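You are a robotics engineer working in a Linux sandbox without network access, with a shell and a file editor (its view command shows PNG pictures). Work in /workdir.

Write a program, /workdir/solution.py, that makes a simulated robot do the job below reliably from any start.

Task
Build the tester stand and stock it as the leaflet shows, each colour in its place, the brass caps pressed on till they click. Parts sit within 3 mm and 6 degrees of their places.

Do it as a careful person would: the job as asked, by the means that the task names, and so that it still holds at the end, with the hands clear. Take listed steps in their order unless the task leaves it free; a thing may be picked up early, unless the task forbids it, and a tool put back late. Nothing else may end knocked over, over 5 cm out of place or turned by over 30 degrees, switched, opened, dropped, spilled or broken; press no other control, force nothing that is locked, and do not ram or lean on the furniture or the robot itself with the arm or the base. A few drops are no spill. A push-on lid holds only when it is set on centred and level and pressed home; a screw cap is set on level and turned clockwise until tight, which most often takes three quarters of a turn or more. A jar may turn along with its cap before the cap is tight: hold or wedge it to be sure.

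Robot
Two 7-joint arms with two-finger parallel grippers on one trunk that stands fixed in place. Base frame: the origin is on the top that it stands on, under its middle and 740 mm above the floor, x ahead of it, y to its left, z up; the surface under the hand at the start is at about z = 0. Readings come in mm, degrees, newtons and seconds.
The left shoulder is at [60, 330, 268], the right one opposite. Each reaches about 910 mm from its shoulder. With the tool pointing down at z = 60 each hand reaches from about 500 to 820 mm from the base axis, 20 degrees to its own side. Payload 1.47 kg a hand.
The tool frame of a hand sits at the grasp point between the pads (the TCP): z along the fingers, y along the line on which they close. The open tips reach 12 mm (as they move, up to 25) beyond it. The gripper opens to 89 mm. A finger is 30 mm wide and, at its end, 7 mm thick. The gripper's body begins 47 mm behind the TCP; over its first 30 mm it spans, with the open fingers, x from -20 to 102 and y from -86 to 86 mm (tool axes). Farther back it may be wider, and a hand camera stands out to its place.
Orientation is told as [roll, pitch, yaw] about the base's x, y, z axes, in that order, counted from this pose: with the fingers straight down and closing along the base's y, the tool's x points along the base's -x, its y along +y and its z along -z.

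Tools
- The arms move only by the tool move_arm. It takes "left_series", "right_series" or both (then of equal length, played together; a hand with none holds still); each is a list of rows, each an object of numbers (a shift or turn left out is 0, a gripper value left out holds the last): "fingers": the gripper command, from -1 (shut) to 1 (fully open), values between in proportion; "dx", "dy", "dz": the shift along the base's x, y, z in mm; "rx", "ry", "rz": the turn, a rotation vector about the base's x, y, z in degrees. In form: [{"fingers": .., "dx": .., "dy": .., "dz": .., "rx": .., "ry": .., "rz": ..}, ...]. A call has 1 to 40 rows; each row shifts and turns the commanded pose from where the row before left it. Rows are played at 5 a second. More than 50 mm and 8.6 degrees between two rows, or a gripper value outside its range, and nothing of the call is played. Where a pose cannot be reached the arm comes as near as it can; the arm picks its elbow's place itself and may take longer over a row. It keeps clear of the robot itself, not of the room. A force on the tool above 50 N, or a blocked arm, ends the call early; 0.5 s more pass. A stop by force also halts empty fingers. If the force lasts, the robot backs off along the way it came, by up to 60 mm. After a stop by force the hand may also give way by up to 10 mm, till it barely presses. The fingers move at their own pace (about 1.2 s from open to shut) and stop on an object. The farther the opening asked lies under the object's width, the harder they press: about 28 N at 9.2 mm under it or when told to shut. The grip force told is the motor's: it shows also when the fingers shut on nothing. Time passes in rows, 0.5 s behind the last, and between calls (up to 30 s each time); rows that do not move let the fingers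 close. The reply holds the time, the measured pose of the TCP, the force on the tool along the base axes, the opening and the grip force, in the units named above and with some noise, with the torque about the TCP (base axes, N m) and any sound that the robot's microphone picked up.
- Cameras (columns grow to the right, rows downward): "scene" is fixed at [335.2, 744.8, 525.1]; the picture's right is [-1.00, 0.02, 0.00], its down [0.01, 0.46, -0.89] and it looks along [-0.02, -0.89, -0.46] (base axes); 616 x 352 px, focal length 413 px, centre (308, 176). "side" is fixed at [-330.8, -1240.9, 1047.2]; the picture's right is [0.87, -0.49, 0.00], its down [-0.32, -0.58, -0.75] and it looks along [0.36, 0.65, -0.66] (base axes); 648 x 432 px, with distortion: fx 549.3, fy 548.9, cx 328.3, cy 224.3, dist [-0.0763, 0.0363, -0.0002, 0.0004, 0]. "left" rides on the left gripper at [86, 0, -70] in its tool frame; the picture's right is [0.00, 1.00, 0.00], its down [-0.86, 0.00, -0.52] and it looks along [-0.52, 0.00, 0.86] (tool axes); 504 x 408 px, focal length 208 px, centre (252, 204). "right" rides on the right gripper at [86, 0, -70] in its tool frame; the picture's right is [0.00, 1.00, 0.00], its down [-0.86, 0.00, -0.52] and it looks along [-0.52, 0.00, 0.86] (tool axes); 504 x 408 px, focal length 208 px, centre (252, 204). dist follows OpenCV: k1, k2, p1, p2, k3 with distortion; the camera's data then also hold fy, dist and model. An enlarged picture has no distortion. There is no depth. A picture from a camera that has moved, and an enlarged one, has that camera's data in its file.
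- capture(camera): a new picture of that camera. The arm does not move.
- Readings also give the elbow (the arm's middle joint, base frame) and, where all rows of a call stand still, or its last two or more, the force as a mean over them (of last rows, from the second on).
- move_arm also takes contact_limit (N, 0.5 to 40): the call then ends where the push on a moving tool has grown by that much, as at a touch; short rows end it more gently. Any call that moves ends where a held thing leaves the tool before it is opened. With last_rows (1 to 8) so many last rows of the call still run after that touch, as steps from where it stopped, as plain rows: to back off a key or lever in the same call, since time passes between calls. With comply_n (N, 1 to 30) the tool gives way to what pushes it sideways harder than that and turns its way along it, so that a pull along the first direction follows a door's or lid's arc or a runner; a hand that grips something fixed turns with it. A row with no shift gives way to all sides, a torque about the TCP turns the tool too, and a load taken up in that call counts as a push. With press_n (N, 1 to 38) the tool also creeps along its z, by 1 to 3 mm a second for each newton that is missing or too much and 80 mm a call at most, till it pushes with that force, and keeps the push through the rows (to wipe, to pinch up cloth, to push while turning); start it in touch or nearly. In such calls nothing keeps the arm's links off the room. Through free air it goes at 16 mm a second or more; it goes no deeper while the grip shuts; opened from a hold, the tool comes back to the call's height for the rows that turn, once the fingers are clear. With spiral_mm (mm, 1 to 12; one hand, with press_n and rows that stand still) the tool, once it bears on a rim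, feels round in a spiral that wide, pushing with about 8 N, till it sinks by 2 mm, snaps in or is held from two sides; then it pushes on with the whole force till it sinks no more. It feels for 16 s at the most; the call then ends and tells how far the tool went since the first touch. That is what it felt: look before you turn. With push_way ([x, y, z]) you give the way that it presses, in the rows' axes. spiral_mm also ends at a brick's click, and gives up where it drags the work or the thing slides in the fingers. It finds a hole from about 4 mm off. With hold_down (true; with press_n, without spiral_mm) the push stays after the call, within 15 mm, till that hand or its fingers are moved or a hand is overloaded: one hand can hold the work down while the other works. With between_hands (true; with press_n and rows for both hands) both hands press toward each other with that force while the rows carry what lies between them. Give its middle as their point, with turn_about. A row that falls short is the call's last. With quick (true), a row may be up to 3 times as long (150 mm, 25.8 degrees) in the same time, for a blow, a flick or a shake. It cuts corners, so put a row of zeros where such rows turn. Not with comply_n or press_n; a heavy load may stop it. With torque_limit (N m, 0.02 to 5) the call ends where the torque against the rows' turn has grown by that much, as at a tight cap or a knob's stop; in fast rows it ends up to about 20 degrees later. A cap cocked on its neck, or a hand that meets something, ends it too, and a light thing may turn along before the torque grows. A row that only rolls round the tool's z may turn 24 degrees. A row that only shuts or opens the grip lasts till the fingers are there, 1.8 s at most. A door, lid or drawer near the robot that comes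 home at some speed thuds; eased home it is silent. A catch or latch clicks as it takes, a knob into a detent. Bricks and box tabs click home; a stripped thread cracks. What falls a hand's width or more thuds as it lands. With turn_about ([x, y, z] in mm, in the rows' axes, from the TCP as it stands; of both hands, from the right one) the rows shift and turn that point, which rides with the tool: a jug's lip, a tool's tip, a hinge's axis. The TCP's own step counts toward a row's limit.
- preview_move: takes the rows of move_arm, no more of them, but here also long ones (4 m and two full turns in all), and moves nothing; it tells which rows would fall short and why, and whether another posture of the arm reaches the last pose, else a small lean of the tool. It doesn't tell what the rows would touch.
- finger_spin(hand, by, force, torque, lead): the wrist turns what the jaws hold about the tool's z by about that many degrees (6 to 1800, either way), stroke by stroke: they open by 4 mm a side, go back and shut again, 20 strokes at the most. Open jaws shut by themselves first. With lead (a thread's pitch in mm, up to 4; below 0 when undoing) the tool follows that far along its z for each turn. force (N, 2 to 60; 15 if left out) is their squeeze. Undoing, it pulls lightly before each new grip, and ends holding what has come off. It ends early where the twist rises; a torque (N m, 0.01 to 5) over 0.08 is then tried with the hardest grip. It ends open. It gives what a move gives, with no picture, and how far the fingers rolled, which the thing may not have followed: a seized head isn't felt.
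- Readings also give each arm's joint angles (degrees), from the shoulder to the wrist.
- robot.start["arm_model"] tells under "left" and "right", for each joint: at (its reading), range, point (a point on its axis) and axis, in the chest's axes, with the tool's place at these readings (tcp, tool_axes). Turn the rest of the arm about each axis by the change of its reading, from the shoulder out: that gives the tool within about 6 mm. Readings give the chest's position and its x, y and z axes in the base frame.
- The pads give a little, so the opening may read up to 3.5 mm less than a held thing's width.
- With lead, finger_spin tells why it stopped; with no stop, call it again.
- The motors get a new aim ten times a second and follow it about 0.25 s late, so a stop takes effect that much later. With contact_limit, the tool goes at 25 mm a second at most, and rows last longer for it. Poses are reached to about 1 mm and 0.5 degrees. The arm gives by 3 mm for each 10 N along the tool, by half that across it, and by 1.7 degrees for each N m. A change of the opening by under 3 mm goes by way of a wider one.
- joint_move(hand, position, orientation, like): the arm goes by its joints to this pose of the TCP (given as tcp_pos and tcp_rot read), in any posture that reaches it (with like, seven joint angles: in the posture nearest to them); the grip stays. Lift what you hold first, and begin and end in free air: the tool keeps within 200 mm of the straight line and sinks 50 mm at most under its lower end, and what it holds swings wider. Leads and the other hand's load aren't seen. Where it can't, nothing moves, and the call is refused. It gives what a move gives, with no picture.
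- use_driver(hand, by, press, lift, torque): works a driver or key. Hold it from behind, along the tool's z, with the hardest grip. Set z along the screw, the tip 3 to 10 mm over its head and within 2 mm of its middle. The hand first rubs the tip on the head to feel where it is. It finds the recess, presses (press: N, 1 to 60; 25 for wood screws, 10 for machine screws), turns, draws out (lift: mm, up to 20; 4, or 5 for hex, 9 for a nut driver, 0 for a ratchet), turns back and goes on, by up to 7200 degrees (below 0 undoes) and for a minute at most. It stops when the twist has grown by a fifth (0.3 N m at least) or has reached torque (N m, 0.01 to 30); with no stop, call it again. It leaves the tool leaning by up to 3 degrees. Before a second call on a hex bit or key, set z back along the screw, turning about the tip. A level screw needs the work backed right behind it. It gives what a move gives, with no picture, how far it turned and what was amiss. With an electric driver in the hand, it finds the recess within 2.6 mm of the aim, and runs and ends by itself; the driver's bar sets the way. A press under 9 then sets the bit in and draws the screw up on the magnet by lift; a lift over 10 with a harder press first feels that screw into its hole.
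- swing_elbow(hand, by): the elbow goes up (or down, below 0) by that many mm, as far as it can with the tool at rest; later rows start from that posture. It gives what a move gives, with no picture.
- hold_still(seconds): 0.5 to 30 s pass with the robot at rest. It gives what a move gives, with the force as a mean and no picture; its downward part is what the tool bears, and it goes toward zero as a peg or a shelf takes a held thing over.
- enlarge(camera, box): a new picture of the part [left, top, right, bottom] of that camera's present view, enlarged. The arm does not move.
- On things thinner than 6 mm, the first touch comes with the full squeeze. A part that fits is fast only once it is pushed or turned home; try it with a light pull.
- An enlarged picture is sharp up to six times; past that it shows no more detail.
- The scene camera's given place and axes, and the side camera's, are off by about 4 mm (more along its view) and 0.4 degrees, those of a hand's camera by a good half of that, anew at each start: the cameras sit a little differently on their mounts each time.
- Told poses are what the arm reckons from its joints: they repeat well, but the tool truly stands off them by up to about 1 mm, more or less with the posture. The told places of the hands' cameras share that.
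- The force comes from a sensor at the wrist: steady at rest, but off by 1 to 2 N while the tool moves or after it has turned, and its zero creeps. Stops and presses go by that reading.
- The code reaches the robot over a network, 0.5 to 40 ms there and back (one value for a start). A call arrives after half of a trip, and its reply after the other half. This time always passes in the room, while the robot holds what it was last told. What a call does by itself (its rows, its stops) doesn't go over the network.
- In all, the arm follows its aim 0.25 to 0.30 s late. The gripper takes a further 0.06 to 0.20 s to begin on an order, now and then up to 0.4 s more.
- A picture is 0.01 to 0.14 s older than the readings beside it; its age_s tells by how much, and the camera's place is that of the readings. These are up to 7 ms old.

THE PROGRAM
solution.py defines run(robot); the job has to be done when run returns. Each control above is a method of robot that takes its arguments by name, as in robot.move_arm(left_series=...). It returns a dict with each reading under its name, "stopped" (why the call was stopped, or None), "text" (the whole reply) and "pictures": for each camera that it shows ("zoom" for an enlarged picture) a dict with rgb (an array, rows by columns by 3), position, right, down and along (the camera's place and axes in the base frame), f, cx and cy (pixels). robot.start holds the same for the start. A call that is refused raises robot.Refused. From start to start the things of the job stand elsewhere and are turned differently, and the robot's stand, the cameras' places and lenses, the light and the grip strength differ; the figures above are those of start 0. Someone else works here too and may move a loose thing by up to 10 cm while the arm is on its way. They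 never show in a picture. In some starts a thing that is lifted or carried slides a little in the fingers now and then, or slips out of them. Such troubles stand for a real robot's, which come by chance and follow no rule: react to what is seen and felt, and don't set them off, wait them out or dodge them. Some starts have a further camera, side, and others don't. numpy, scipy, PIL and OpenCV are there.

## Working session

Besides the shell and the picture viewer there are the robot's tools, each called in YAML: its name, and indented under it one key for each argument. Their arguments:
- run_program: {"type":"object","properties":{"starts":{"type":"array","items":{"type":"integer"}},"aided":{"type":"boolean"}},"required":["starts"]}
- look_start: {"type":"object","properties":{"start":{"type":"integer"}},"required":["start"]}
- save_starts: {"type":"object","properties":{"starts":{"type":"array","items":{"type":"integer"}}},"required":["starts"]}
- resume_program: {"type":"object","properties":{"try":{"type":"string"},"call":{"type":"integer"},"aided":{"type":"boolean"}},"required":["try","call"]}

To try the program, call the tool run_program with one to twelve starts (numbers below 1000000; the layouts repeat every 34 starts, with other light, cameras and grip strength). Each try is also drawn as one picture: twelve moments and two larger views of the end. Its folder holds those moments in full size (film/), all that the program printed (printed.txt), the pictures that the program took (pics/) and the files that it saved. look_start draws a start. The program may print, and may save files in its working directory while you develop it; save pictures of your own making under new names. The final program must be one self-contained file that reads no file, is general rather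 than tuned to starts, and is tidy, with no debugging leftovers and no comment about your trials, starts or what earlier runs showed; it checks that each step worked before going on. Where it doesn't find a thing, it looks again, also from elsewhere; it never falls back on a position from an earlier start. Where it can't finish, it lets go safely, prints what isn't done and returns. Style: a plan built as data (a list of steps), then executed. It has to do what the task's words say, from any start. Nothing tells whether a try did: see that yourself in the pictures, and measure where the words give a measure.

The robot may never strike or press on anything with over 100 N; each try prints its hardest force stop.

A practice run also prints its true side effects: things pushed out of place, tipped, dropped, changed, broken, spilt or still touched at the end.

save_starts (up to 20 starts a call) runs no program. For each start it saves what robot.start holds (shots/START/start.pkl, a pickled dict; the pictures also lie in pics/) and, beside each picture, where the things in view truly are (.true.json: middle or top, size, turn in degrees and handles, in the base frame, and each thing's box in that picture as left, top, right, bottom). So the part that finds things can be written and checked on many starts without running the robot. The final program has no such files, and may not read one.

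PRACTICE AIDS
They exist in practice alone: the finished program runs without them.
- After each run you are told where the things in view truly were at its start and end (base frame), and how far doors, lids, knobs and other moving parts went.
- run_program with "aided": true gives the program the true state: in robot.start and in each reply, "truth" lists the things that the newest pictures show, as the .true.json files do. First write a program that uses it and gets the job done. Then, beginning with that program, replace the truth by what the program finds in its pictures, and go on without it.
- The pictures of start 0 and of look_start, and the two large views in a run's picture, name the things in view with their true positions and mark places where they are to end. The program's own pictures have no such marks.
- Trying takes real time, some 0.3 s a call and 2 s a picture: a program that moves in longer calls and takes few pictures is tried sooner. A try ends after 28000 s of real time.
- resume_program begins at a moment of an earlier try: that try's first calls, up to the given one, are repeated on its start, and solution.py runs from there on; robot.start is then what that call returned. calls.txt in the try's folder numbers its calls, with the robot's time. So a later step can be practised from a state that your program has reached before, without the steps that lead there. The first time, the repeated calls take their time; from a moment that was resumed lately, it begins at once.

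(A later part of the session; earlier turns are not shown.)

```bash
        for _ in range(TRIES * len(steps)):
            step = self.next_step(self.undone(steps))
            try:
                if step:
                    reviewed = False
                    self.carry_out(step)
                elif reviewed or self.base.pose is None:
                    return
                else:
                    self.inspect(self.base, 170)
                    reviewed = True
            except Setback as trouble:
                print(f"{step}: {trouble}")
                step.setbacks += 1
                self.recover(step.setbacks > 1)
EOF
cat > src/z_main.py <<'EOF'


def run(robot):
    builder = Builder(robot)
    steps = leaflet_steps(builder.survey())
    builder.build(steps)
    for arm in builder.arms.values():
        builder.park(arm)
    for step in builder.undone(steps):
        print("Not done:", step)
    for step in steps:
        if step.thing:
            print("END", step, twist_between(builder.base.pose @ step.seat, matched(step.kind, builder.base.pose @ step.seat, step.thing.pose), step.thing.pose))
EOF
sed -i 's/GRIPPED=GRIPPED,/GRIPPED=GRIPPED,SLID=SLID,/' dev/dbg.py; sed -i 's/^_wrap(Finder,.search.,lambda m,f,c,thing,views,/_wrap(Finder,"search",lambda m,f,c,thing,views,/' dev/dbg.py; cat dev/mock.py dev/t6.py dev/t2.py; ./build.sh dev/dbg.py
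```

```text
import sys,pickle; sys.path[:0]=['/workdir/dev','/workdir']
from lib import *
class Mock:
    class Refused(Exception): pass
    def __init__(s,n):
        s.start=pickle.load(open(f'/workdir/shots/{n}/start.pkl','rb')); s.st=dict(s.start); s.n=0; s.b=None
    def set(s,h,q):
        T=link_poses(h,q)[-1]
        s.st[h+'_tcp_pos']=T[:3,3].tolist(); s.st[h+'_tcp_rot']=Rotation.from_matrix((T@DOWN)[:3,:3]).as_euler('xyz',degrees=True).tolist(); s.st[h+'_joint angles']=list(q); s.n+=1
        return dict(s.st)
    def joint_move(s,hand,position,orientation,like): return s.set(hand,np.array(like))
    def capture(s,camera): return dict(pictures={camera:s.start['pictures'][camera]})
    def enlarge(s,camera,box): return dict(pictures={'zoom':s.start['pictures'][camera]})
    def move_arm(s,left_series=None,right_series=None,**o):
        h='left' if left_series else 'right'; q=np.array(s.st[h+'_joint angles']); T=link_poses(h,q)[-1]
        rows=left_series or right_series; assert len(rows)<=40
        for r in rows:
            d=np.array([r.get(k,0) for k in('dx','dy','dz','rx','ry','rz')]); assert np.linalg.norm(d[:3])<=50 and np.linalg.norm(d[3:])<=8.6
            T=pose(T[:3,3]+d[:3],(turn(*d[3:])@T)[:3,:3])
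            if 'fingers' in r: s.st[h+'_width']=max((r['fingers']+1)/2*OPEN,s.b.expect if s.b and r['fingers']==-1 else 0)
        if np.abs([[r.get(k,0) for k in('dx','dy','dz','rx','ry','rz')] for r in rows]).max()>0:
            Q=postures(h,T,0.5)
            if len(Q): q=Q[np.argmin(((Q-q)**2).sum(1))]
            else: print('UNREACHABLE')
        return s.set(h,q)
from t5 import *
import lib
class B(Builder):
    def search(s,th,views):
        for w in s.W:
            if w.kind is th.kind and w.colour==th.colour and w.pose is not None and not any(t.pose is not None and t.kind is th.kind and gap(t.pose,w.pose)[0]<10 for t in s.things): return Fit(w.pose,.7,.9,100)
    def fit(s,th,sights,T,sigma,frame=None): return Fit(T,.7,.9,100)
    def calibrate(s,*a): pass
    def read_leaflet(s,*a): return COLOURS
    def pick(s,th,ch): s.expect=ch.grasp.width; super().pick(th,ch)
for n in map(int,sys.argv[1:]):
    r=Mock(n); b=B(r); r.b=b; b.W=world(n); lib.Builder=lambda r:b; t=time.process_time()
    lib.print=lambda *a: None if any(w in str(a) for w in('ends at','seen at')) or isinstance(a[0],int) else print(*a)
    lib.run(r); print(n,r.n,'calls %.0fs'%(time.process_time()-t))
from vis import *
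from mock import Mock
np.set_printoptions(suppress=True,precision=2,linewidth=160)
W={}
for s in map(int,sys.argv[1:]):
    V=survey(f'runs/013_start{s}/survey.pkl'); T=truth(s)
    f=Finder(Mock(s)); big=[Thing(k) for k in (LEAFLET,BASE,RACK,BOARD)]
    kit=[Thing(CHEEK),Thing(CHEEK),Thing(POST),Thing(POST),Thing(SIGN)]+[Thing(PLATE,c) for c in COLOURS]
    rest=[Thing(SHELF)]+[Thing(k,c) for k in (BOTTLE,JAR) for c in COLOURS]+[Thing(CAP),Thing(CAP)]
    f.things=big+kit+rest; sc={}
    os_,of=f.search,f.fit
    def se(th,*a,**k): r=os_(th,*a,**k); sc[th]=r; return r
    def fi(th,*a,**k): r=of(th,*a,**k); sc[th]=r; return r
    f.search,f.fit=se,fi
    t=time.process_time(); f.arms={v.arm.hand:v.arm for v in V}; f.find(big[1:2],V); f.calibrate(big[1:],V); f.find(big,V); f.calibrate(big[1:],V); f.find_racked(big[2],V); f.find(rest,V)
    print(s,'%.0fs'%(time.process_time()-t),f.read_leaflet(big[0],V)); o=[]
    for th in f.things:
        r=sc.get(th); tr=[x for x in T if x.kind is th.kind and x.colour==th.colour]
        e=min([np.linalg.norm(apply(r.pose if th.pose is None else th.pose,th.kind.middle)-x.middle()) for x in tr],default=-1) if r else -1
        if th.pose is None or e>2.5 or r.edges<.5 or angle(th.pose[:3,2],UP)>6: o.append('%s%s%s %s%s'%('' if th.pose is not None else '!!',(th.colour or '')[:2],th.kind.name.split()[-1][:3],'%d/%d'%(100*r.edges,100*r.paint) if r else '-',(' e%.0f'%e if e>2.5 else '')+' t%d'%angle(r.pose[:3,2],UP)))
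    print('   ',', '.join(o))
    pickle.dump([(th.kind.name,th.colour,th.pose) for th in f.things],open(f'dev/world{s}.pkl','wb'))
    mont([draw(v,f.things) for v in V],3,out=f'/workdir/dev/ov{s}.png')
```

```bash
cd /workdir && ls && ls src dev runs | head -150 && wc -l src/* && cat build.sh
```

```text
__pycache__
build.sh
dev
m.png
m_scene.png
mont.py
pics
runs
shots
solution.py
src
start0
dev:
__pycache__
crop.py
dbg.py
ex.py
exp1.py
exp2.py
kin0.py
lib.py
mock.py
model_main.py
open0.py
ov0.png
ov10.png
ov11.png
ov12.png
ov13.png
ov3.png
ov7.png
ov8.png
pole.py
replay.py
res.py
survey_main.py
t1.py
t2.py
t3.py
t4.py
t5.py
t6.py
t7.py
t8.py
vis.py
world0.pkl
world10.pkl
world11.pkl
world12.pkl
world13.pkl
world3.pkl
world7.pkl
world8.pkl

runs:
002_start0
003_start0
004_start1
005_start1
006_start1
007_start1
008_start1
009_start13
010_start13
011_start1
012_start0
012_start1
012_start10
012_start11
012_start2
012_start3
012_start4
012_start5
012_start6
012_start7
012_start8
012_start9
013_start0
013_start10
013_start11
013_start12
013_start13
013_start3
013_start7
013_start8
014_start47
015_start13
015_start14
015_start15
015_start2
016_start13
016_start14
016_start15
016_start2
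017_start14
018_start14
019_start14

src:
a_geom.py
b_arm.py
c_parts.py
d_vision.py
e_motion.py
f_finding.py
g_grasping.py
h_building.py
z_main.py
  176 src/a_geom.py
  166 src/b_arm.py
  229 src/c_parts.py
  324 src/d_vision.py
  261 src/e_motion.py
  218 src/f_finding.py
   91 src/g_grasping.py
  342 src/h_building.py
   13 src/z_main.py
 1820 total
#!/bin/bash
# concatenates the sources; further files given as arguments are appended
cd /workdir
cat src/[a-z]_*.py "$@" > solution.py
cat src/[a-z]_*.py > dev/lib.py
python3 -m py_compile solution.py
```

```bash
cd /workdir && cat src/a_geom.py src/b_arm.py src/c_parts.py
```

```text
"""Builds the tester stand and stocks it as its leaflet shows.

The hand cameras find every part by fitting a model of it to their pictures. A planner
picks hand, grasp and posture, each part is measured in the fingers before it goes in,
and each step is checked by sight before the next one begins. Units: mm, degrees, N.
"""
import itertools
from collections import namedtuple

import cv2
import numpy as np
from scipy.sparse.csgraph import dijkstra
from scipy.spatial.transform import Rotation

# ---------------------------------------------------------------- poses

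UP = np.array([0.0, 0.0, 1.0])


def pose(place=(0, 0, 0), axes=None):
    T = np.eye(4)
    T[:3, 3] = place
    if axes is not None:
        T[:3, :3] = axes
    return T


def shift(x=0.0, y=0.0, z=0.0):
    return pose((x, y, z))


def turn(x=0.0, y=0.0, z=0.0):
    """The turn given by a rotation vector in degrees."""
    return pose(axes=Rotation.from_rotvec([x, y, z], degrees=True).as_matrix())


def inverse(T):
    return pose(-T[:3, :3].T @ T[:3, 3], T[:3, :3].T)


def apply(T, points):
    """Points carried by a pose, or by each of a stack of poses."""
    moved = np.asarray(points, float) @ np.swapaxes(T[..., :3, :3], -1, -2)
    return moved + (T[:3, 3] if T.ndim == 2 else T[..., None, :3, 3])


def rotvec(axes):
    return Rotation.from_matrix(axes[:3, :3]).as_rotvec(degrees=True)


def gap(A, B):
    """Distance and angle between two poses."""
    return (np.linalg.norm(A[:3, 3] - B[:3, 3]),
            np.linalg.norm(rotvec(A[:3, :3] @ B[:3, :3].T)))


def unit(v):
    return v / (np.linalg.norm(v, axis=-1, keepdims=True) + 1e-12)


def angle(a, b):
    return np.degrees(np.arccos(np.clip(unit(a) @ unit(b), -1, 1)))


def heading(v):
    return np.degrees(np.arctan2(v[1], v[0]))


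def twisted(T, twists):
    """T moved by each twist (shift, then rotation vector) along its own axes."""
    twists = np.atleast_2d(twists)
    moves = np.tile(np.eye(4), (len(twists), 1, 1))
    moves[:, :3, :3] = Rotation.from_rotvec(twists[:, 3:], degrees=True).as_matrix()
    moves[:, :3, 3] = twists[:, :3]
    return T @ moves


def ramp(values, low, high):
    return np.clip((values - low) / (high - low), 0, 1)


def lattice(*axes):
    return np.array(list(itertools.product(*axes)), float)


def span(half, step):
    n = int(round(half / step))
    return np.arange(-n, n + 1) * step


# ---------------------------------------------------------------- solids

Solid = namedtuple("Solid", "pose half round")


def block(size, middle=(0, 0, 0)):
    return Solid(shift(*middle), np.array(size) / 2.0, False)


def rod(diameter, low, high):
    half = np.array([diameter, diameter, high - low]) / 2.0
    return Solid(shift(z=(low + high) / 2.0), half, True)


def placed(T, solids):
    return [s._replace(pose=T @ s.pose) for s in solids]


def solid_distance(solid, points):
    local = np.abs((points - solid.pose[:3, 3]) @ solid.pose[:3, :3])
    if solid.round:
        out = np.stack([np.hypot(local[..., 0], local[..., 1]), local[..., 2]], -1) - solid.half[1:]
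    else:
        out = local - solid.half
    return np.linalg.norm(np.maximum(out, 0), axis=-1) + np.minimum(out.max(-1), 0)


def room(balls, solids, far=60.0):
    """Least distance between each set of balls (..., n, 4) and the solids, up to `far`."""
    flat = balls.reshape(-1, 4)
    best = np.full(len(flat), far)
    reach = flat[:, 3] + far
    for solid in solids:
        extent = np.abs(solid.pose[:3, :3]) @ solid.half
        near = np.flatnonzero(np.abs(flat[:, 2] - solid.pose[2, 3]) < extent[2] + reach)
        for k in (1, 0):
            near = near[np.abs(flat[near, k] - solid.pose[k, 3]) < extent[k] + reach[near]]
        if len(near):
            found = solid_distance(solid, flat[near, :3]) - flat[near, 3]
            best[near] = np.minimum(best[near], found)
    return best.reshape(balls.shape[:-1]).min(-1)


def ball_room(a, b):
    """Least distance between two sets of balls, for each of a stack."""
    squares = ((a[..., :3] ** 2).sum(-1)[..., :, None] + (b[..., :3] ** 2).sum(-1)[..., None, :]
               - 2 * a[..., :3] @ np.swapaxes(b[..., :3], -1, -2))
    apart = np.sqrt(np.maximum(squares, 0)) - a[..., :, None, 3] - b[..., None, :, 3]
    return apart.min((-1, -2))


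def carried(T, balls):
    centres = apply(T, balls[:, :3])
    return np.concatenate([centres, np.broadcast_to(balls[:, 3:], centres.shape[:-1] + (1,))], -1)


def balls_of(solids, step=16.0):
    """Balls that stand in for the solids in a test for collisions."""
    out = []
    for s in solids:
        radius = min(s.half.min(), 15.0 if s.round else 5.0)
        inner = s.half - radius
        axes = [np.linspace(-h, h, int(np.ceil(2 * h / step)) + 1) for h in inner]
        centres = lattice(*axes)
        if s.round:
            centres[:, :2] = unit(centres[:, :2]) * inner[0]
        out.append(np.c_[apply(s.pose, centres), np.full(len(centres), radius)])
    return np.vstack(out)


def entry(eye, ways, solid, slack=0.0):
    """Where each ray from the eye enters the solid, in lengths of its way; inf if it misses."""
    start = (eye - solid.pose[:3, 3]) @ solid.pose[:3, :3]
    way = ways @ solid.pose[:3, :3] + 1e-9
    half = solid.half - slack
    a, b = (-half - start) / way, (half - start) / way
    enter, leave = np.minimum(a, b), np.maximum(a, b)
    if solid.round:
        square = way[..., 0] ** 2 + way[..., 1] ** 2
        middle = -(way[..., :2] @ start[:2]) / square
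        root = np.sqrt(np.maximum(middle ** 2 - (start[:2] @ start[:2] - half[0] ** 2) / square, 0))
        enter[..., 0], leave[..., 0] = middle - root, middle + root
    enter = np.maximum(np.maximum(enter[..., 0], enter[..., 1]), np.maximum(enter[..., 2], 0))
    return np.where(enter < np.minimum(np.minimum(leave[..., 0], leave[..., 1]), leave[..., 2]), enter, np.inf)


# ---------------------------------------------------------------- the robot's body

HANDS = ("left", "right")
SIDE = {"left": 1.0, "right": -1.0}
SHOULDER = {hand: np.array([60.0, 330.0 * SIDE[hand], 267.9]) for hand in HANDS}
SENSE = {"left": np.array([-1.0, 1, -1, 1, -1, 1, -1]), "right": np.ones(7)}
LIMITS = np.array([[-175, 175], [-116, 118], [-175, 175], [-3, 181],
                   [-175, 175], [-95, 178], [-175, 175]], float)
UPPER_ARM, FOREARM, WRIST = np.array([[52.5, 0, 293], [-77.5, 0, 342.5], [-76, 0, 246.8]])
FLANGE = np.diag([-1.0, -1.0, 1.0])
DOWN = pose(axes=np.diag([-1.0, 1.0, -1.0]))
CAMERA_TILT = 31.1
MOUNT = shift(85.6, 0, -70.4) @ turn(y=-CAMERA_TILT) @ turn(z=90)
OPEN = 88.8
PARKED = np.array([-30.0, -10, 0, 65, 0, 80, 0])

# The camera mast, the feet of the arms, the table top and the wall behind it.
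MAST = [rod(92, 0, 88), block((180, 52, 16), (-17, 0, 92)), block((130, 100, 150), (-135, 0, 780)),
        *placed(shift(-3, 0, 95) @ turn(y=-15), [rod(38, 0, 640)])]
FEET = [solid for hand in HANDS for solid in placed(
    shift(*SHOULDER[hand][:2]), [rod(130, 0, 12), block((50, 60, 50), (-65, 0, 35))])]
TABLE = block((4000, 4000, 200), (0, 0, -100))
WALL = block((200, 4000, 4000), (870, 0, 0))

# Balls (x, y, z, radius) that fill the links of the right arm; the left is its mirror image.
LINK_BALLS = [np.array(link, float) for link in (
    [(0, 0, -235, 52), (0, 0, -175, 48), (0, 0, -115, 48), (0, 0, -55, 48), (0, 0, 0, 48)],
    [(0, 65, 0, 48), (0, 68, 55, 48), (0, 65, 110, 50), (0, 0, 110, 50), (0, 0, 175, 48)],
    [(-40, 0, -70, 46), (0, 10, 0, 46)],
    [(0, -50, 0, 46), (-40, -55, 45, 44), (-77, -30, 80, 46), (-77, 0, 110, 44), (-77, 0, 170, 44)],
    [(0, 0, -130, 42), (0, -30, -80, 38), (0, -60, -35, 35), (0, -55, 0, 40)],
    [(0, 0, 0, 44), (-40, 0, 0, 44), (-76, 0, -15, 42), (-76, 0, 45, 40), (-76, 0, 85, 38)])]
PALM_BALLS = np.array(
    [(x, y, -57, 11) for x in (-11, 5, 21) for y in (-40, -20, 0, 20, 40)]
    + [(x, y, z, r) for x, z, r in ((5, -78, 28), (3, -104, 32), (0, -132, 36)) for y in (-25, 0, 25)]
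    + [(-46, y, z, 11) for y in (-9, 9) for z in (-91, -109)]
    + [(50, 0, -113, 8), (68, 0, -102, 8), (92, -8, -83, 20), (92, 8, -83, 20)], float)


def tip_reach(width):
    """How far the finger tips reach beyond the TCP at this opening."""
    return np.sqrt(54.73 ** 2 - (width / 2 - 9.4) ** 2) - 30.04


def knuckle(width):
    """y and z of the outermost point of a finger's linkage."""
    return 46 + 0.37 * width, -41 - 0.3 * width


def finger_balls(width):
    tip, (y, z) = tip_reach(width), knuckle(width)
    inner = width / 2
    one = [(x, inner + 3, tip - back, 3) for x in (-12.5, -4, 4, 12.5) for back in (3, 12, 24, 37)]
    one += [(x, inner + 8, tip - back, 5) for x in (-4, 4) for back in (15, 25, 35)]
    one += [(x, inner + 10, tip - 46, 8) for x in (-7, 7)]
    one += [(0, (inner + 14 + y) / 2, (tip - 46 + z) / 2, 9), (0, y, z, 9)]
    one = np.array(one, float)
    return np.vstack([one, one * [1, -1, 1, 1]])


def hand_balls(width):
    return np.vstack([finger_balls(width), PALM_BALLS])


def hand_solids(width):
    """The parts of a hand that hide things from its own camera, with a little to spare."""
    tip, (y, z) = tip_reach(width), knuckle(width)
    out = [block((64, 104, 105), (1, 0, -98))]
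    for s in (-1, 1):
        start, end = np.array([0, s * (width / 2 + 11), tip - 46]), np.array([0, s * y, z])
        slope = np.degrees(np.arctan2(end[2] - start[2], end[1] - start[1]))
        link = block((18, np.linalg.norm(end - start) + 18, 24))
        out += [block((33.5, 8, 44), (0, s * (width / 2 + 3), tip - 20.6)),
                block((19, 9, 36), (0, s * (width / 2 + 10), tip - 26)),
                block((31, 20, 36), (0, s * (width / 2 + 10), tip - 55)),
                link._replace(pose=pose((start + end) / 2) @ turn(x=slope))]
    return out


def _about(axis, radians):
    c, s = np.cos(radians), np.sin(radians)
    i, j = (0, 1) if axis == 2 else (2, 0)
    R = np.zeros(np.shape(radians) + (3, 3))
    R[..., axis, axis] = 1
    R[..., i, i], R[..., i, j], R[..., j, i], R[..., j, j] = c, -s, s, c
    return R


def link_poses(hand, joints):
    """Poses of the six links and of the tool, for one posture or a stack of them."""
    radians = np.radians(np.asarray(joints, float) * SENSE[hand])
    steps = {2: UPPER_ARM, 5: WRIST, 3: FOREARM}
    axes, place, out = np.eye(3), SHOULDER[hand], []
    for k in range(7):
        axes = axes @ _about(1 if k % 2 else 2, radians[..., k])
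        if k - 1 in (3, 5):
            place = place + out[-1][..., :3, :3] @ steps[k - 1]
        elif k == 2:
            place = place + axes @ steps[k]
        T = np.zeros(radians.shape[:-1] + (4, 4))
        T[..., :3, :3], T[..., :3, 3], T[..., 3, 3] = axes @ FLANGE if k == 6 else axes, place, 1
        out.append(T)
    return out


def link_balls(hand, links):
    return [carried(T, balls * [1, -SIDE[hand], 1, 1]) for T, balls in zip(links, LINK_BALLS)]


def postures(hand, tool, step=4.0):
    """The postures that put the tool at this pose, one set for each value of the last joint."""
    last = np.radians(span(172, step))
    sixth = tool[:3, :3] @ FLANGE @ _about(2, -last)
    line = tool[:3, 3] - sixth @ WRIST - SHOULDER[hand]
    upper, fore = np.linalg.norm(UPPER_ARM), np.linalg.norm(FOREARM)
    bend = ((line ** 2).sum(1) - upper ** 2 - fore ** 2) / (2 * upper * fore)
    fourth = (np.arccos(np.clip(bend, -1, 1)) + np.arctan2(UPPER_ARM[0], UPPER_ARM[2])
              - np.arctan2(FOREARM[0], FOREARM[2]))
    folded = UPPER_ARM + _about(1, fourth) @ FOREARM
    slant = np.arctan2(folded[:, 0], folded[:, 2])
    along = unit(line)
    share = (along * sixth[:, :, 1]).sum(1)
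    first = unit(sixth[:, :, 1] - share[:, None] * along)
    cosine = -share / (np.tan(fourth - slant) * np.sqrt(1 - share ** 2 + 1e-12))
    valid = (np.abs(bend) < 1) & (np.abs(cosine) < 1)
    sine = np.sqrt(np.clip(1 - cosine ** 2, 0, 1))
    out = []
    for swivel in (1, -1):
        across = cosine[:, None] * first + swivel * sine[:, None] * np.cross(along, first)
        third = np.stack([across, np.cross(along, across), along], -1) @ _about(1, -slant)
        rest = np.swapaxes(third @ _about(1, fourth), 1, 2) @ sixth
        for s in (1, -1):
            out.append(np.stack([
                np.arctan2(s * third[:, 1, 2], s * third[:, 0, 2]),
                s * np.arccos(np.clip(third[:, 2, 2], -1, 1)),
                np.arctan2(s * third[:, 2, 1], -s * third[:, 2, 0]), fourth,
                np.arctan2(-rest[:, 0, 1], rest[:, 1, 1]),
                np.arctan2(-rest[:, 2, 0], rest[:, 2, 2]), last], 1)[valid])
    joints = np.degrees(np.vstack(out)) * SENSE[hand]
    return joints[joint_slack(joints) > 1.5]


def joint_slack(joints):
    return np.minimum(joints - LIMITS[:, 0], LIMITS[:, 1] - joints).min(-1)


def self_room(links, tool_balls):
    """Room between the far end of an arm and its own column and upper arm."""
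    column = np.concatenate(links[:2], -2)
    return np.minimum(ball_room(np.concatenate([links[4], links[5], tool_balls], -2), column),
                      ball_room(tool_balls, np.concatenate([links[2], links[3]], -2)))


def strain(hand, joints):
    """How awkward postures are: elbow low or aside, joints near their ends, arm stretched."""
    links = link_poses(hand, joints)
    elbow, wrist = (links[k][..., :3, 3] - SHOULDER[hand] for k in (2, 4))
    aside = np.abs((elbow * unit(np.cross(wrist, UP))).sum(-1))
    ends = np.minimum(joints - LIMITS[:, 0], LIMITS[:, 1] - joints)
    return (aside / 120 + np.maximum(60 - elbow[..., 2], 0) / 40
            + (np.maximum(14 - ends, 0) ** 2).sum(-1) / 50
            + (np.abs(joints[..., [0, 2, 4]]) ** 2).sum(-1) / 150 ** 2
            + np.maximum(np.linalg.norm(wrist, axis=-1) - 600, 0) ** 2 / 500
            + np.maximum(20 - np.abs(joints[..., 5]), 0) / 10 + 1.5 * (joints[..., 5] < 0))


# ---------------------------------------------------------------- the parts
# A part's frame has z up from the middle of its foot and x along its length. An edge sample
# is a point, a direction and the normals of the two faces that meet there; a paint sample
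# is a point and a normal, filed under a tint ("own" stands for the colour of the thing).


def segment(a, b, first, second, step):
    a, b = np.array(a, float), np.array(b, float)
    count = max(1, round(np.linalg.norm(b - a) / step))
    return [(a + (b - a) * (k + 0.5) / count, unit(b - a), first, second) for k in range(count)]


def prism(outline, thickness, step):
    """The edges of an outline (x, z; anticlockwise from the front) drawn out along y."""
    corners = np.array([(x, 0, z) for x, z in outline], float)
    ahead = np.roll(corners, -1, 0)
    normals, half = unit(np.cross(ahead - corners, [0, -1, 0])), np.array([0, thickness / 2, 0])
    out = []
    for k, (a, b) in enumerate(zip(corners, ahead)):
        out += segment(a - half, a + half, normals[k - 1], normals[k], step)
        for face in (half, -half):
            out += segment(a + face, b + face, normals[k], unit(face), step)
    return out


def slab(length, thickness, low, high, step):
    x = length / 2
    return prism([(-x, low), (x, low), (x, high), (-x, high)], thickness, step)


def mirrored(half):
    return half + [(-x, z) for x, z in half[::-1]]


def slot(x, y, z, length, width, step, normal=UP):
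    corners = [(x + i * length / 2, y + j * width / 2, z) for i, j in ((1, 1), (-1, 1), (-1, -1), (1, -1))]
    return [e for k in range(4) for e in segment(corners[k - 1], corners[k], normal, normal, step)]


def spokes(count):
    angles = np.arange(count) * 2 * np.pi / count
    return np.c_[np.cos(angles), np.sin(angles), np.zeros(count)]


def ring(radius, z, step, x=0.0, y=0.0, faces=(90, 90)):
    """A level circle; `faces` tells how far the normals that meet there point upward."""
    return [((x, y, z) + radius * out, np.cross(UP, out),
             *(np.cos(rise) * out + np.sin(rise) * UP for rise in np.radians(faces)))
            for out in spokes(round(2 * np.pi * radius / step))]


def flank(profile, step):
    """Samples (radius, z, normal's radial and upward part) along a turned profile."""
    return [(p[0], p[2], way[2], -way[0]) for (r0, z0), (r1, z1) in profile
            for p, way, _, _ in segment((r0, 0, z0), (r1, 0, z1), UP, UP, step)]


def patch(xs, ys, zs, normal):
    return [(point, normal) for point in lattice(xs, ys, zs)]


def band(radius, heights, count=8):
    return [(radius * out + z * UP, out) for out in spokes(count) for z in heights]


def both_faces(xs, thickness, zs):
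    return [p for s in (1, -1) for p in patch(xs, [s * thickness / 2], zs, (0, s, 0))]


# The jaws close along the part's y (across = 0) or x (across = 90) on `width`, `x` from its
# middle. The fingers go down to the height `tip`; slanted, they go `reach` past the middle.
Grip = namedtuple("Grip", "across width x tip reach cost")


class Kind:
    """The shape, the look and the handling of one kind of thing; no holes reach into its core."""

    def __init__(self, name, solids, edges, paint, flanks=(), turns=(0, 180), lying=(), grips=(), core=None):
        self.name, self.solids, self.turns, self.grips = name, solids, turns, grips
        self.core = [core] if core else solids
        self.edges, self.flanks = np.array(edges, float), np.array(flanks, float).reshape(-1, 4)
        self.paint = {tint: np.array(samples, float) for tint, samples in paint.items()}
        self.round = bool(len(flanks))
        self.corners = np.vstack([apply(s.pose, s.half * (
            np.vstack([spokes(12) + UP, spokes(12) - UP]) if s.round else lattice(*[(-1, 1)] * 3)))
            for s in solids])
        self.middle = (self.corners.min(0) + self.corners.max(0)) / 2
        self.radius = np.linalg.norm(self.corners - self.middle, axis=1).max()
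        self.rests = [np.eye(4)] + [turn(*way) for way in lying]
        self.flip = pose(self.middle) @ turn(y=180) @ pose(-self.middle)
        self.balls = balls_of(solids) if grips else None

    def outline(self, eyes, skip=1):
        """Edge points and directions for each eye (in the part's frame), and which face it."""
        points, ways, *normals = np.swapaxes(self.edges[::skip], 0, 1)
        facing = np.maximum(*(eyes @ n.T - (n * points).sum(1) for n in normals)) > 0
        points, ways = (np.broadcast_to(a, (len(eyes),) + a.shape) for a in (points, ways))
        radius, z, outward, upward = self.flanks[::skip].T
        cosine = ((radius - upward * (eyes[:, 2:] - z) / outward)
                  / (np.hypot(eyes[:, :1], eyes[:, 1:2]) + 1e-6))
        for side in (1, -1) if self.round else ():
            around = np.arctan2(eyes[:, 1:2], eyes[:, :1]) + side * np.arccos(np.clip(cosine, -1, 1))
            c, s = np.cos(around), np.sin(around)
            points = np.hstack([points, np.stack([radius * c, radius * s, z + 0 * c], -1)])
            ways = np.hstack([ways, np.stack([-upward * c, -upward * s, outward + 0 * c], -1)])
            facing = np.hstack([facing, np.abs(cosine) < 0.9])
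        return points, ways, facing


COLUMNS = (-93, -31, 31, 93)
COLOURS = ("purple", "pink", "green", "yellow")
ON_SIDE, ON_END, UPSIDE_DOWN = (90, 0, 0), (0, 90, 0), (180, 0, 0)

BASE = Kind(
    "base", [block((300, 172, 26), (0, 0, 13))],
    slot(0, 0, 26, 300, 172, 6)
    + [e for x in COLUMNS for e in ring(20.65, 26, 4, x, -32) + slot(x, -72, 26, 43.2, 5.3, 4)]
    + [e for s in (1, -1) for e in slot(132 * s, 26, 26, 13, 51, 4) + slot(110 * s, 70, 26, 17, 17, 4)],
    {"wood": patch((-140, -62, 0, 62, 140), (-60, 10, 78), [26], UP)},
    turns=(0,), core=block((300, 172, 10), (0, 0, 5)))
CHEEK = Kind(
    "cheek", [block((50, 12, 60), (0, 0, 30)), block((22, 12, 20), (0, 0, 70))],
    prism(mirrored([(25, 1.5), (25, 60), (11, 60), (11, 78.9)]), 12, 2.5) + slot(0, 0, 80.1, 19.8, 9.8, 2.5),
    {"wood": both_faces((-18, 0, 18), 12, (20, 50)) + patch((-18, 18), [0], [60], UP)},
    lying=[ON_SIDE, ON_END], grips=[Grip(90, 50, 0, 30, 4.5, 0), Grip(0, 12, 0, 40, 16, 1.5)])
SHELF = Kind(
    "shelf", [block((290, 50, 20), (0, 0, 10))],
    slot(0, 0, 20, 290, 50, 5) + slab(290, 50, 0, 20, 14)
    + [e for x in COLUMNS for e in ring(15.5, 20, 3.5, x)]
    + [e for s in (1, -1) for e in slot(132 * s, 0, 20, 13, 23, 3)],
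    {"wood": patch((-118, -62, 0, 62, 118), (-18, 0, 18), [20], UP)},
    grips=[Grip(0, 50, x, 3, 16, abs(x) / 40) for x in (0, -62, 62)], core=block((290, 50, 5), (0, 0, 2.5)))
BOTTLE = Kind(
    "serum bottle", [rod(30, 0, 57), rod(20, 57, 79), rod(9.4, 79, 96)],
    ring(15, 2.4, 3, faces=(-90, 0)) + ring(15.1, 17.3, 3, faces=(0, 0)) + ring(15.2, 50, 3, faces=(0, 0))
    + ring(9.6, 77.9, 2.5, faces=(30, 90)) + ring(4.6, 93.3, 2.5, faces=(10, 60)),
    {"own": band(15, (20, 47)), "dark": band(10, (66, 75), 5) + patch((-6, 6), (-6, 6), [79], UP)
     + patch([0], [0], (90, 94), UP)},
    flank([((15.1, 3), (15.1, 54)), ((10.5, 64), (10.5, 77)), ((4.95, 80), (4.95, 92))], 3),
    turns=range(0, 360, 30), lying=[ON_SIDE], grips=[Grip(0, 30, 0, 32, 12, 0), Grip(0, 30, 0, 20, 12, 0.3)])
JAR = Kind(
    "cream jar", [rod(40, 0, 40)],
    ring(20, 2.2, 3.5, faces=(-90, 0)) + ring(20.1, 15.1, 3, faces=(0, 0))
    + ring(20.2, 38.8, 3, faces=(0, 45)) + ring(18.8, 40.3, 2.5, faces=(45, 90)),
    {"own": band(20, [32]) + patch((-12, 0, 12), (-12, 0, 12), [40], UP)},
    flank([((20.1, 3), (20.1, 38))], 3),
    turns=range(0, 360, 30), lying=[ON_SIDE, UPSIDE_DOWN], grips=[Grip(0, 40, 0, 20, 17, 0), Grip(0, 40, 0, 8, 17, 0.3)])
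PLATE = Kind(
    "name plate", [block((42, 4, 34), (0, 0, 17))], slab(42, 4, 1.2, 34, 2),
    {"own": both_faces(span(14, 4.7), 4, (6, 9, 12)) + both_faces((-17, 0, 17), 4, (18, 31.5))
     + patch((-15, -5, 5, 15), [0], [34], UP)
     + [p for s in (1, -1) for p in patch([21 * s], [0], (4, 12, 20, 28), (s, 0, 0))]},
    lying=[ON_SIDE], grips=[Grip(90, 42, 0, 18.5, 1, 0), Grip(0, 4, 0, 19, 16, 3)])
POST = Kind(
    "forked post",
    [block((16, 16, 170), (0, 0, 85))] + [block((16, 5.4, 52), (0, y, 196)) for y in (-5.3, 5.3)],
    [(turn(z=90)[:3, :3] @ np.array(e).T).T for e in prism(
        mirrored([(8, 1.5), (8, 221.6), (2.5, 221.6), (2.5, 170)]), 16, 3)],
    {"brown": band(8, (40, 90, 140, 165), 4)},
    lying=[ON_SIDE, ON_END],
    grips=[Grip(across, 16, 0, tip, 6.5, cost) for across in (0, 90) for tip, cost in ((170, 0), (115, 0.5))])
SIGN = Kind(
    "header sign", [block((256, 4, 38), (0, 0, 33)), block((202, 4, 14), (0, 0, 7))],
    prism(mirrored([(101, 1.2), (101, 15.2), (128, 15.2), (128, 52)]), 4, 3),
    {"green": both_faces((-115, -90, -70, 70, 90, 115), 4, (25, 45)) + patch(span(100, 40), [0], [52], UP)},
    lying=[ON_SIDE], grips=[Grip(0, 4, -36, 22, 16, 0), Grip(0, 4, 0, 22, 16, 1)])
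CAP = Kind(
    "brass cap", [block((23.2, 23.2, 13), (0, 0, 6.5))],
    slab(23.2, 23.2, 0, 10.2, 2.5) + slot(0, 0, 13, 22.4, 22.4, 2.5),
    {"brass": patch((-7, 0, 7), (-7, 0, 7), [13], UP) + band(11.6, [6], 4)},
    turns=range(0, 360, 90), lying=[ON_SIDE, UPSIDE_DOWN], grips=[Grip(0, 23.2, 0, 2.5, 9.5, 0)])

# Where the rack holds its parts, and the size of each holder.
RACK_PLACES = ([(CHEEK, shift(x, 30, 9), (60, 21, 8)) for x in (-105, -20)]
               + [(PLATE, shift(x, 88, 9) @ turn(z=90), (52, 13, 8)) for x in (-120, -65, -10, 45)]
               + [(POST, shift(115, y, 9) @ turn(z=90), (26, 26, 24)) for y in (85, 30)]
               + [(SIGN, shift(0, -25, 9), (212, 13, 10))])
RACK = Kind(
    "rack", [block((300, 240, 9), (0, 0, 4.5))]
    + [s for _, T, size in RACK_PLACES for s in placed(T, [block(size, (0, 0, size[2] / 2))])],
    slot(0, 0, 9, 300, 240, 6),
    {"wood": patch(span(130, 65), (-100, -60, 0, 65), [9], UP),
     "green": [(point + (0, -25, 9), normal) for point, normal in SIGN.paint["green"]]},
    turns=(0,), core=block((300, 240, 9), (0, 0, 4.5)))
BOARD = Kind("board", [block((250, 230, 9), (0, 0, 4.5))], slot(0, 0, 9, 250, 230, 6),
             {"wood": patch(span(110, 55), span(100, 50), [9], UP)})

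# The leaflet leans back; its plan view shows the colours of the four columns as discs.
PAGE = turn(x=55)
PAGE_RULES = [((-210, 0), (210, 0)), ((-210, 0), (-210, 297)), ((210, 0), (210, 297))]
DISCS = apply(PAGE, [(x, 29, 4) for x in (88, 113, 138, 163)])
LEAFLET = Kind(
    "leaflet", placed(PAGE, [block((424, 300, 8), (0, 148, 0))]) + [block((424, 110, 130), (0, 150, 65))],
    [np.array(e) @ PAGE[:3, :3].T for e in slot(127, 41, 4, 121, 64, 5) + [
        e for a, b in PAGE_RULES for e in segment((*a, 4), (*b, 4), UP, UP, 10)]],
    {"wood": np.array(patch((73, 100, 125, 150, 178), (18, 41, 60), [4], UP)) @ PAGE[:3, :3].T}, turns=(0,))


class Thing:
    """One thing on the table. `pose` is None while its place is not known."""

    def __init__(self, kind, colour=None):
        self.kind, self.colour = kind, colour
        self.pose = self.holder = None

    def __str__(self):
        return f"{self.colour} {self.kind.name}" if self.colour else self.kind.name

    def solids(self):
        return placed(self.pose, self.kind.solids)

    def middle(self):
        return apply(self.pose, self.kind.middle)

    def corners(self):
        return apply(self.pose, self.kind.corners)

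    def upright(self):
        return angle(self.pose[:3, 2], UP) < 10


def matched(kind, T, like):
    """Of the poses in which the part looks as it does at T, the one nearest to `like`."""
    relative = T[:3, :3].T @ like[:3, :3]
    twist = heading((relative[0, 0] + relative[1, 1], relative[1, 0] - relative[0, 1]))
    step = 360 / len(kind.turns)
    return T @ turn(z=twist if kind.round else step * round(twist / step))
```

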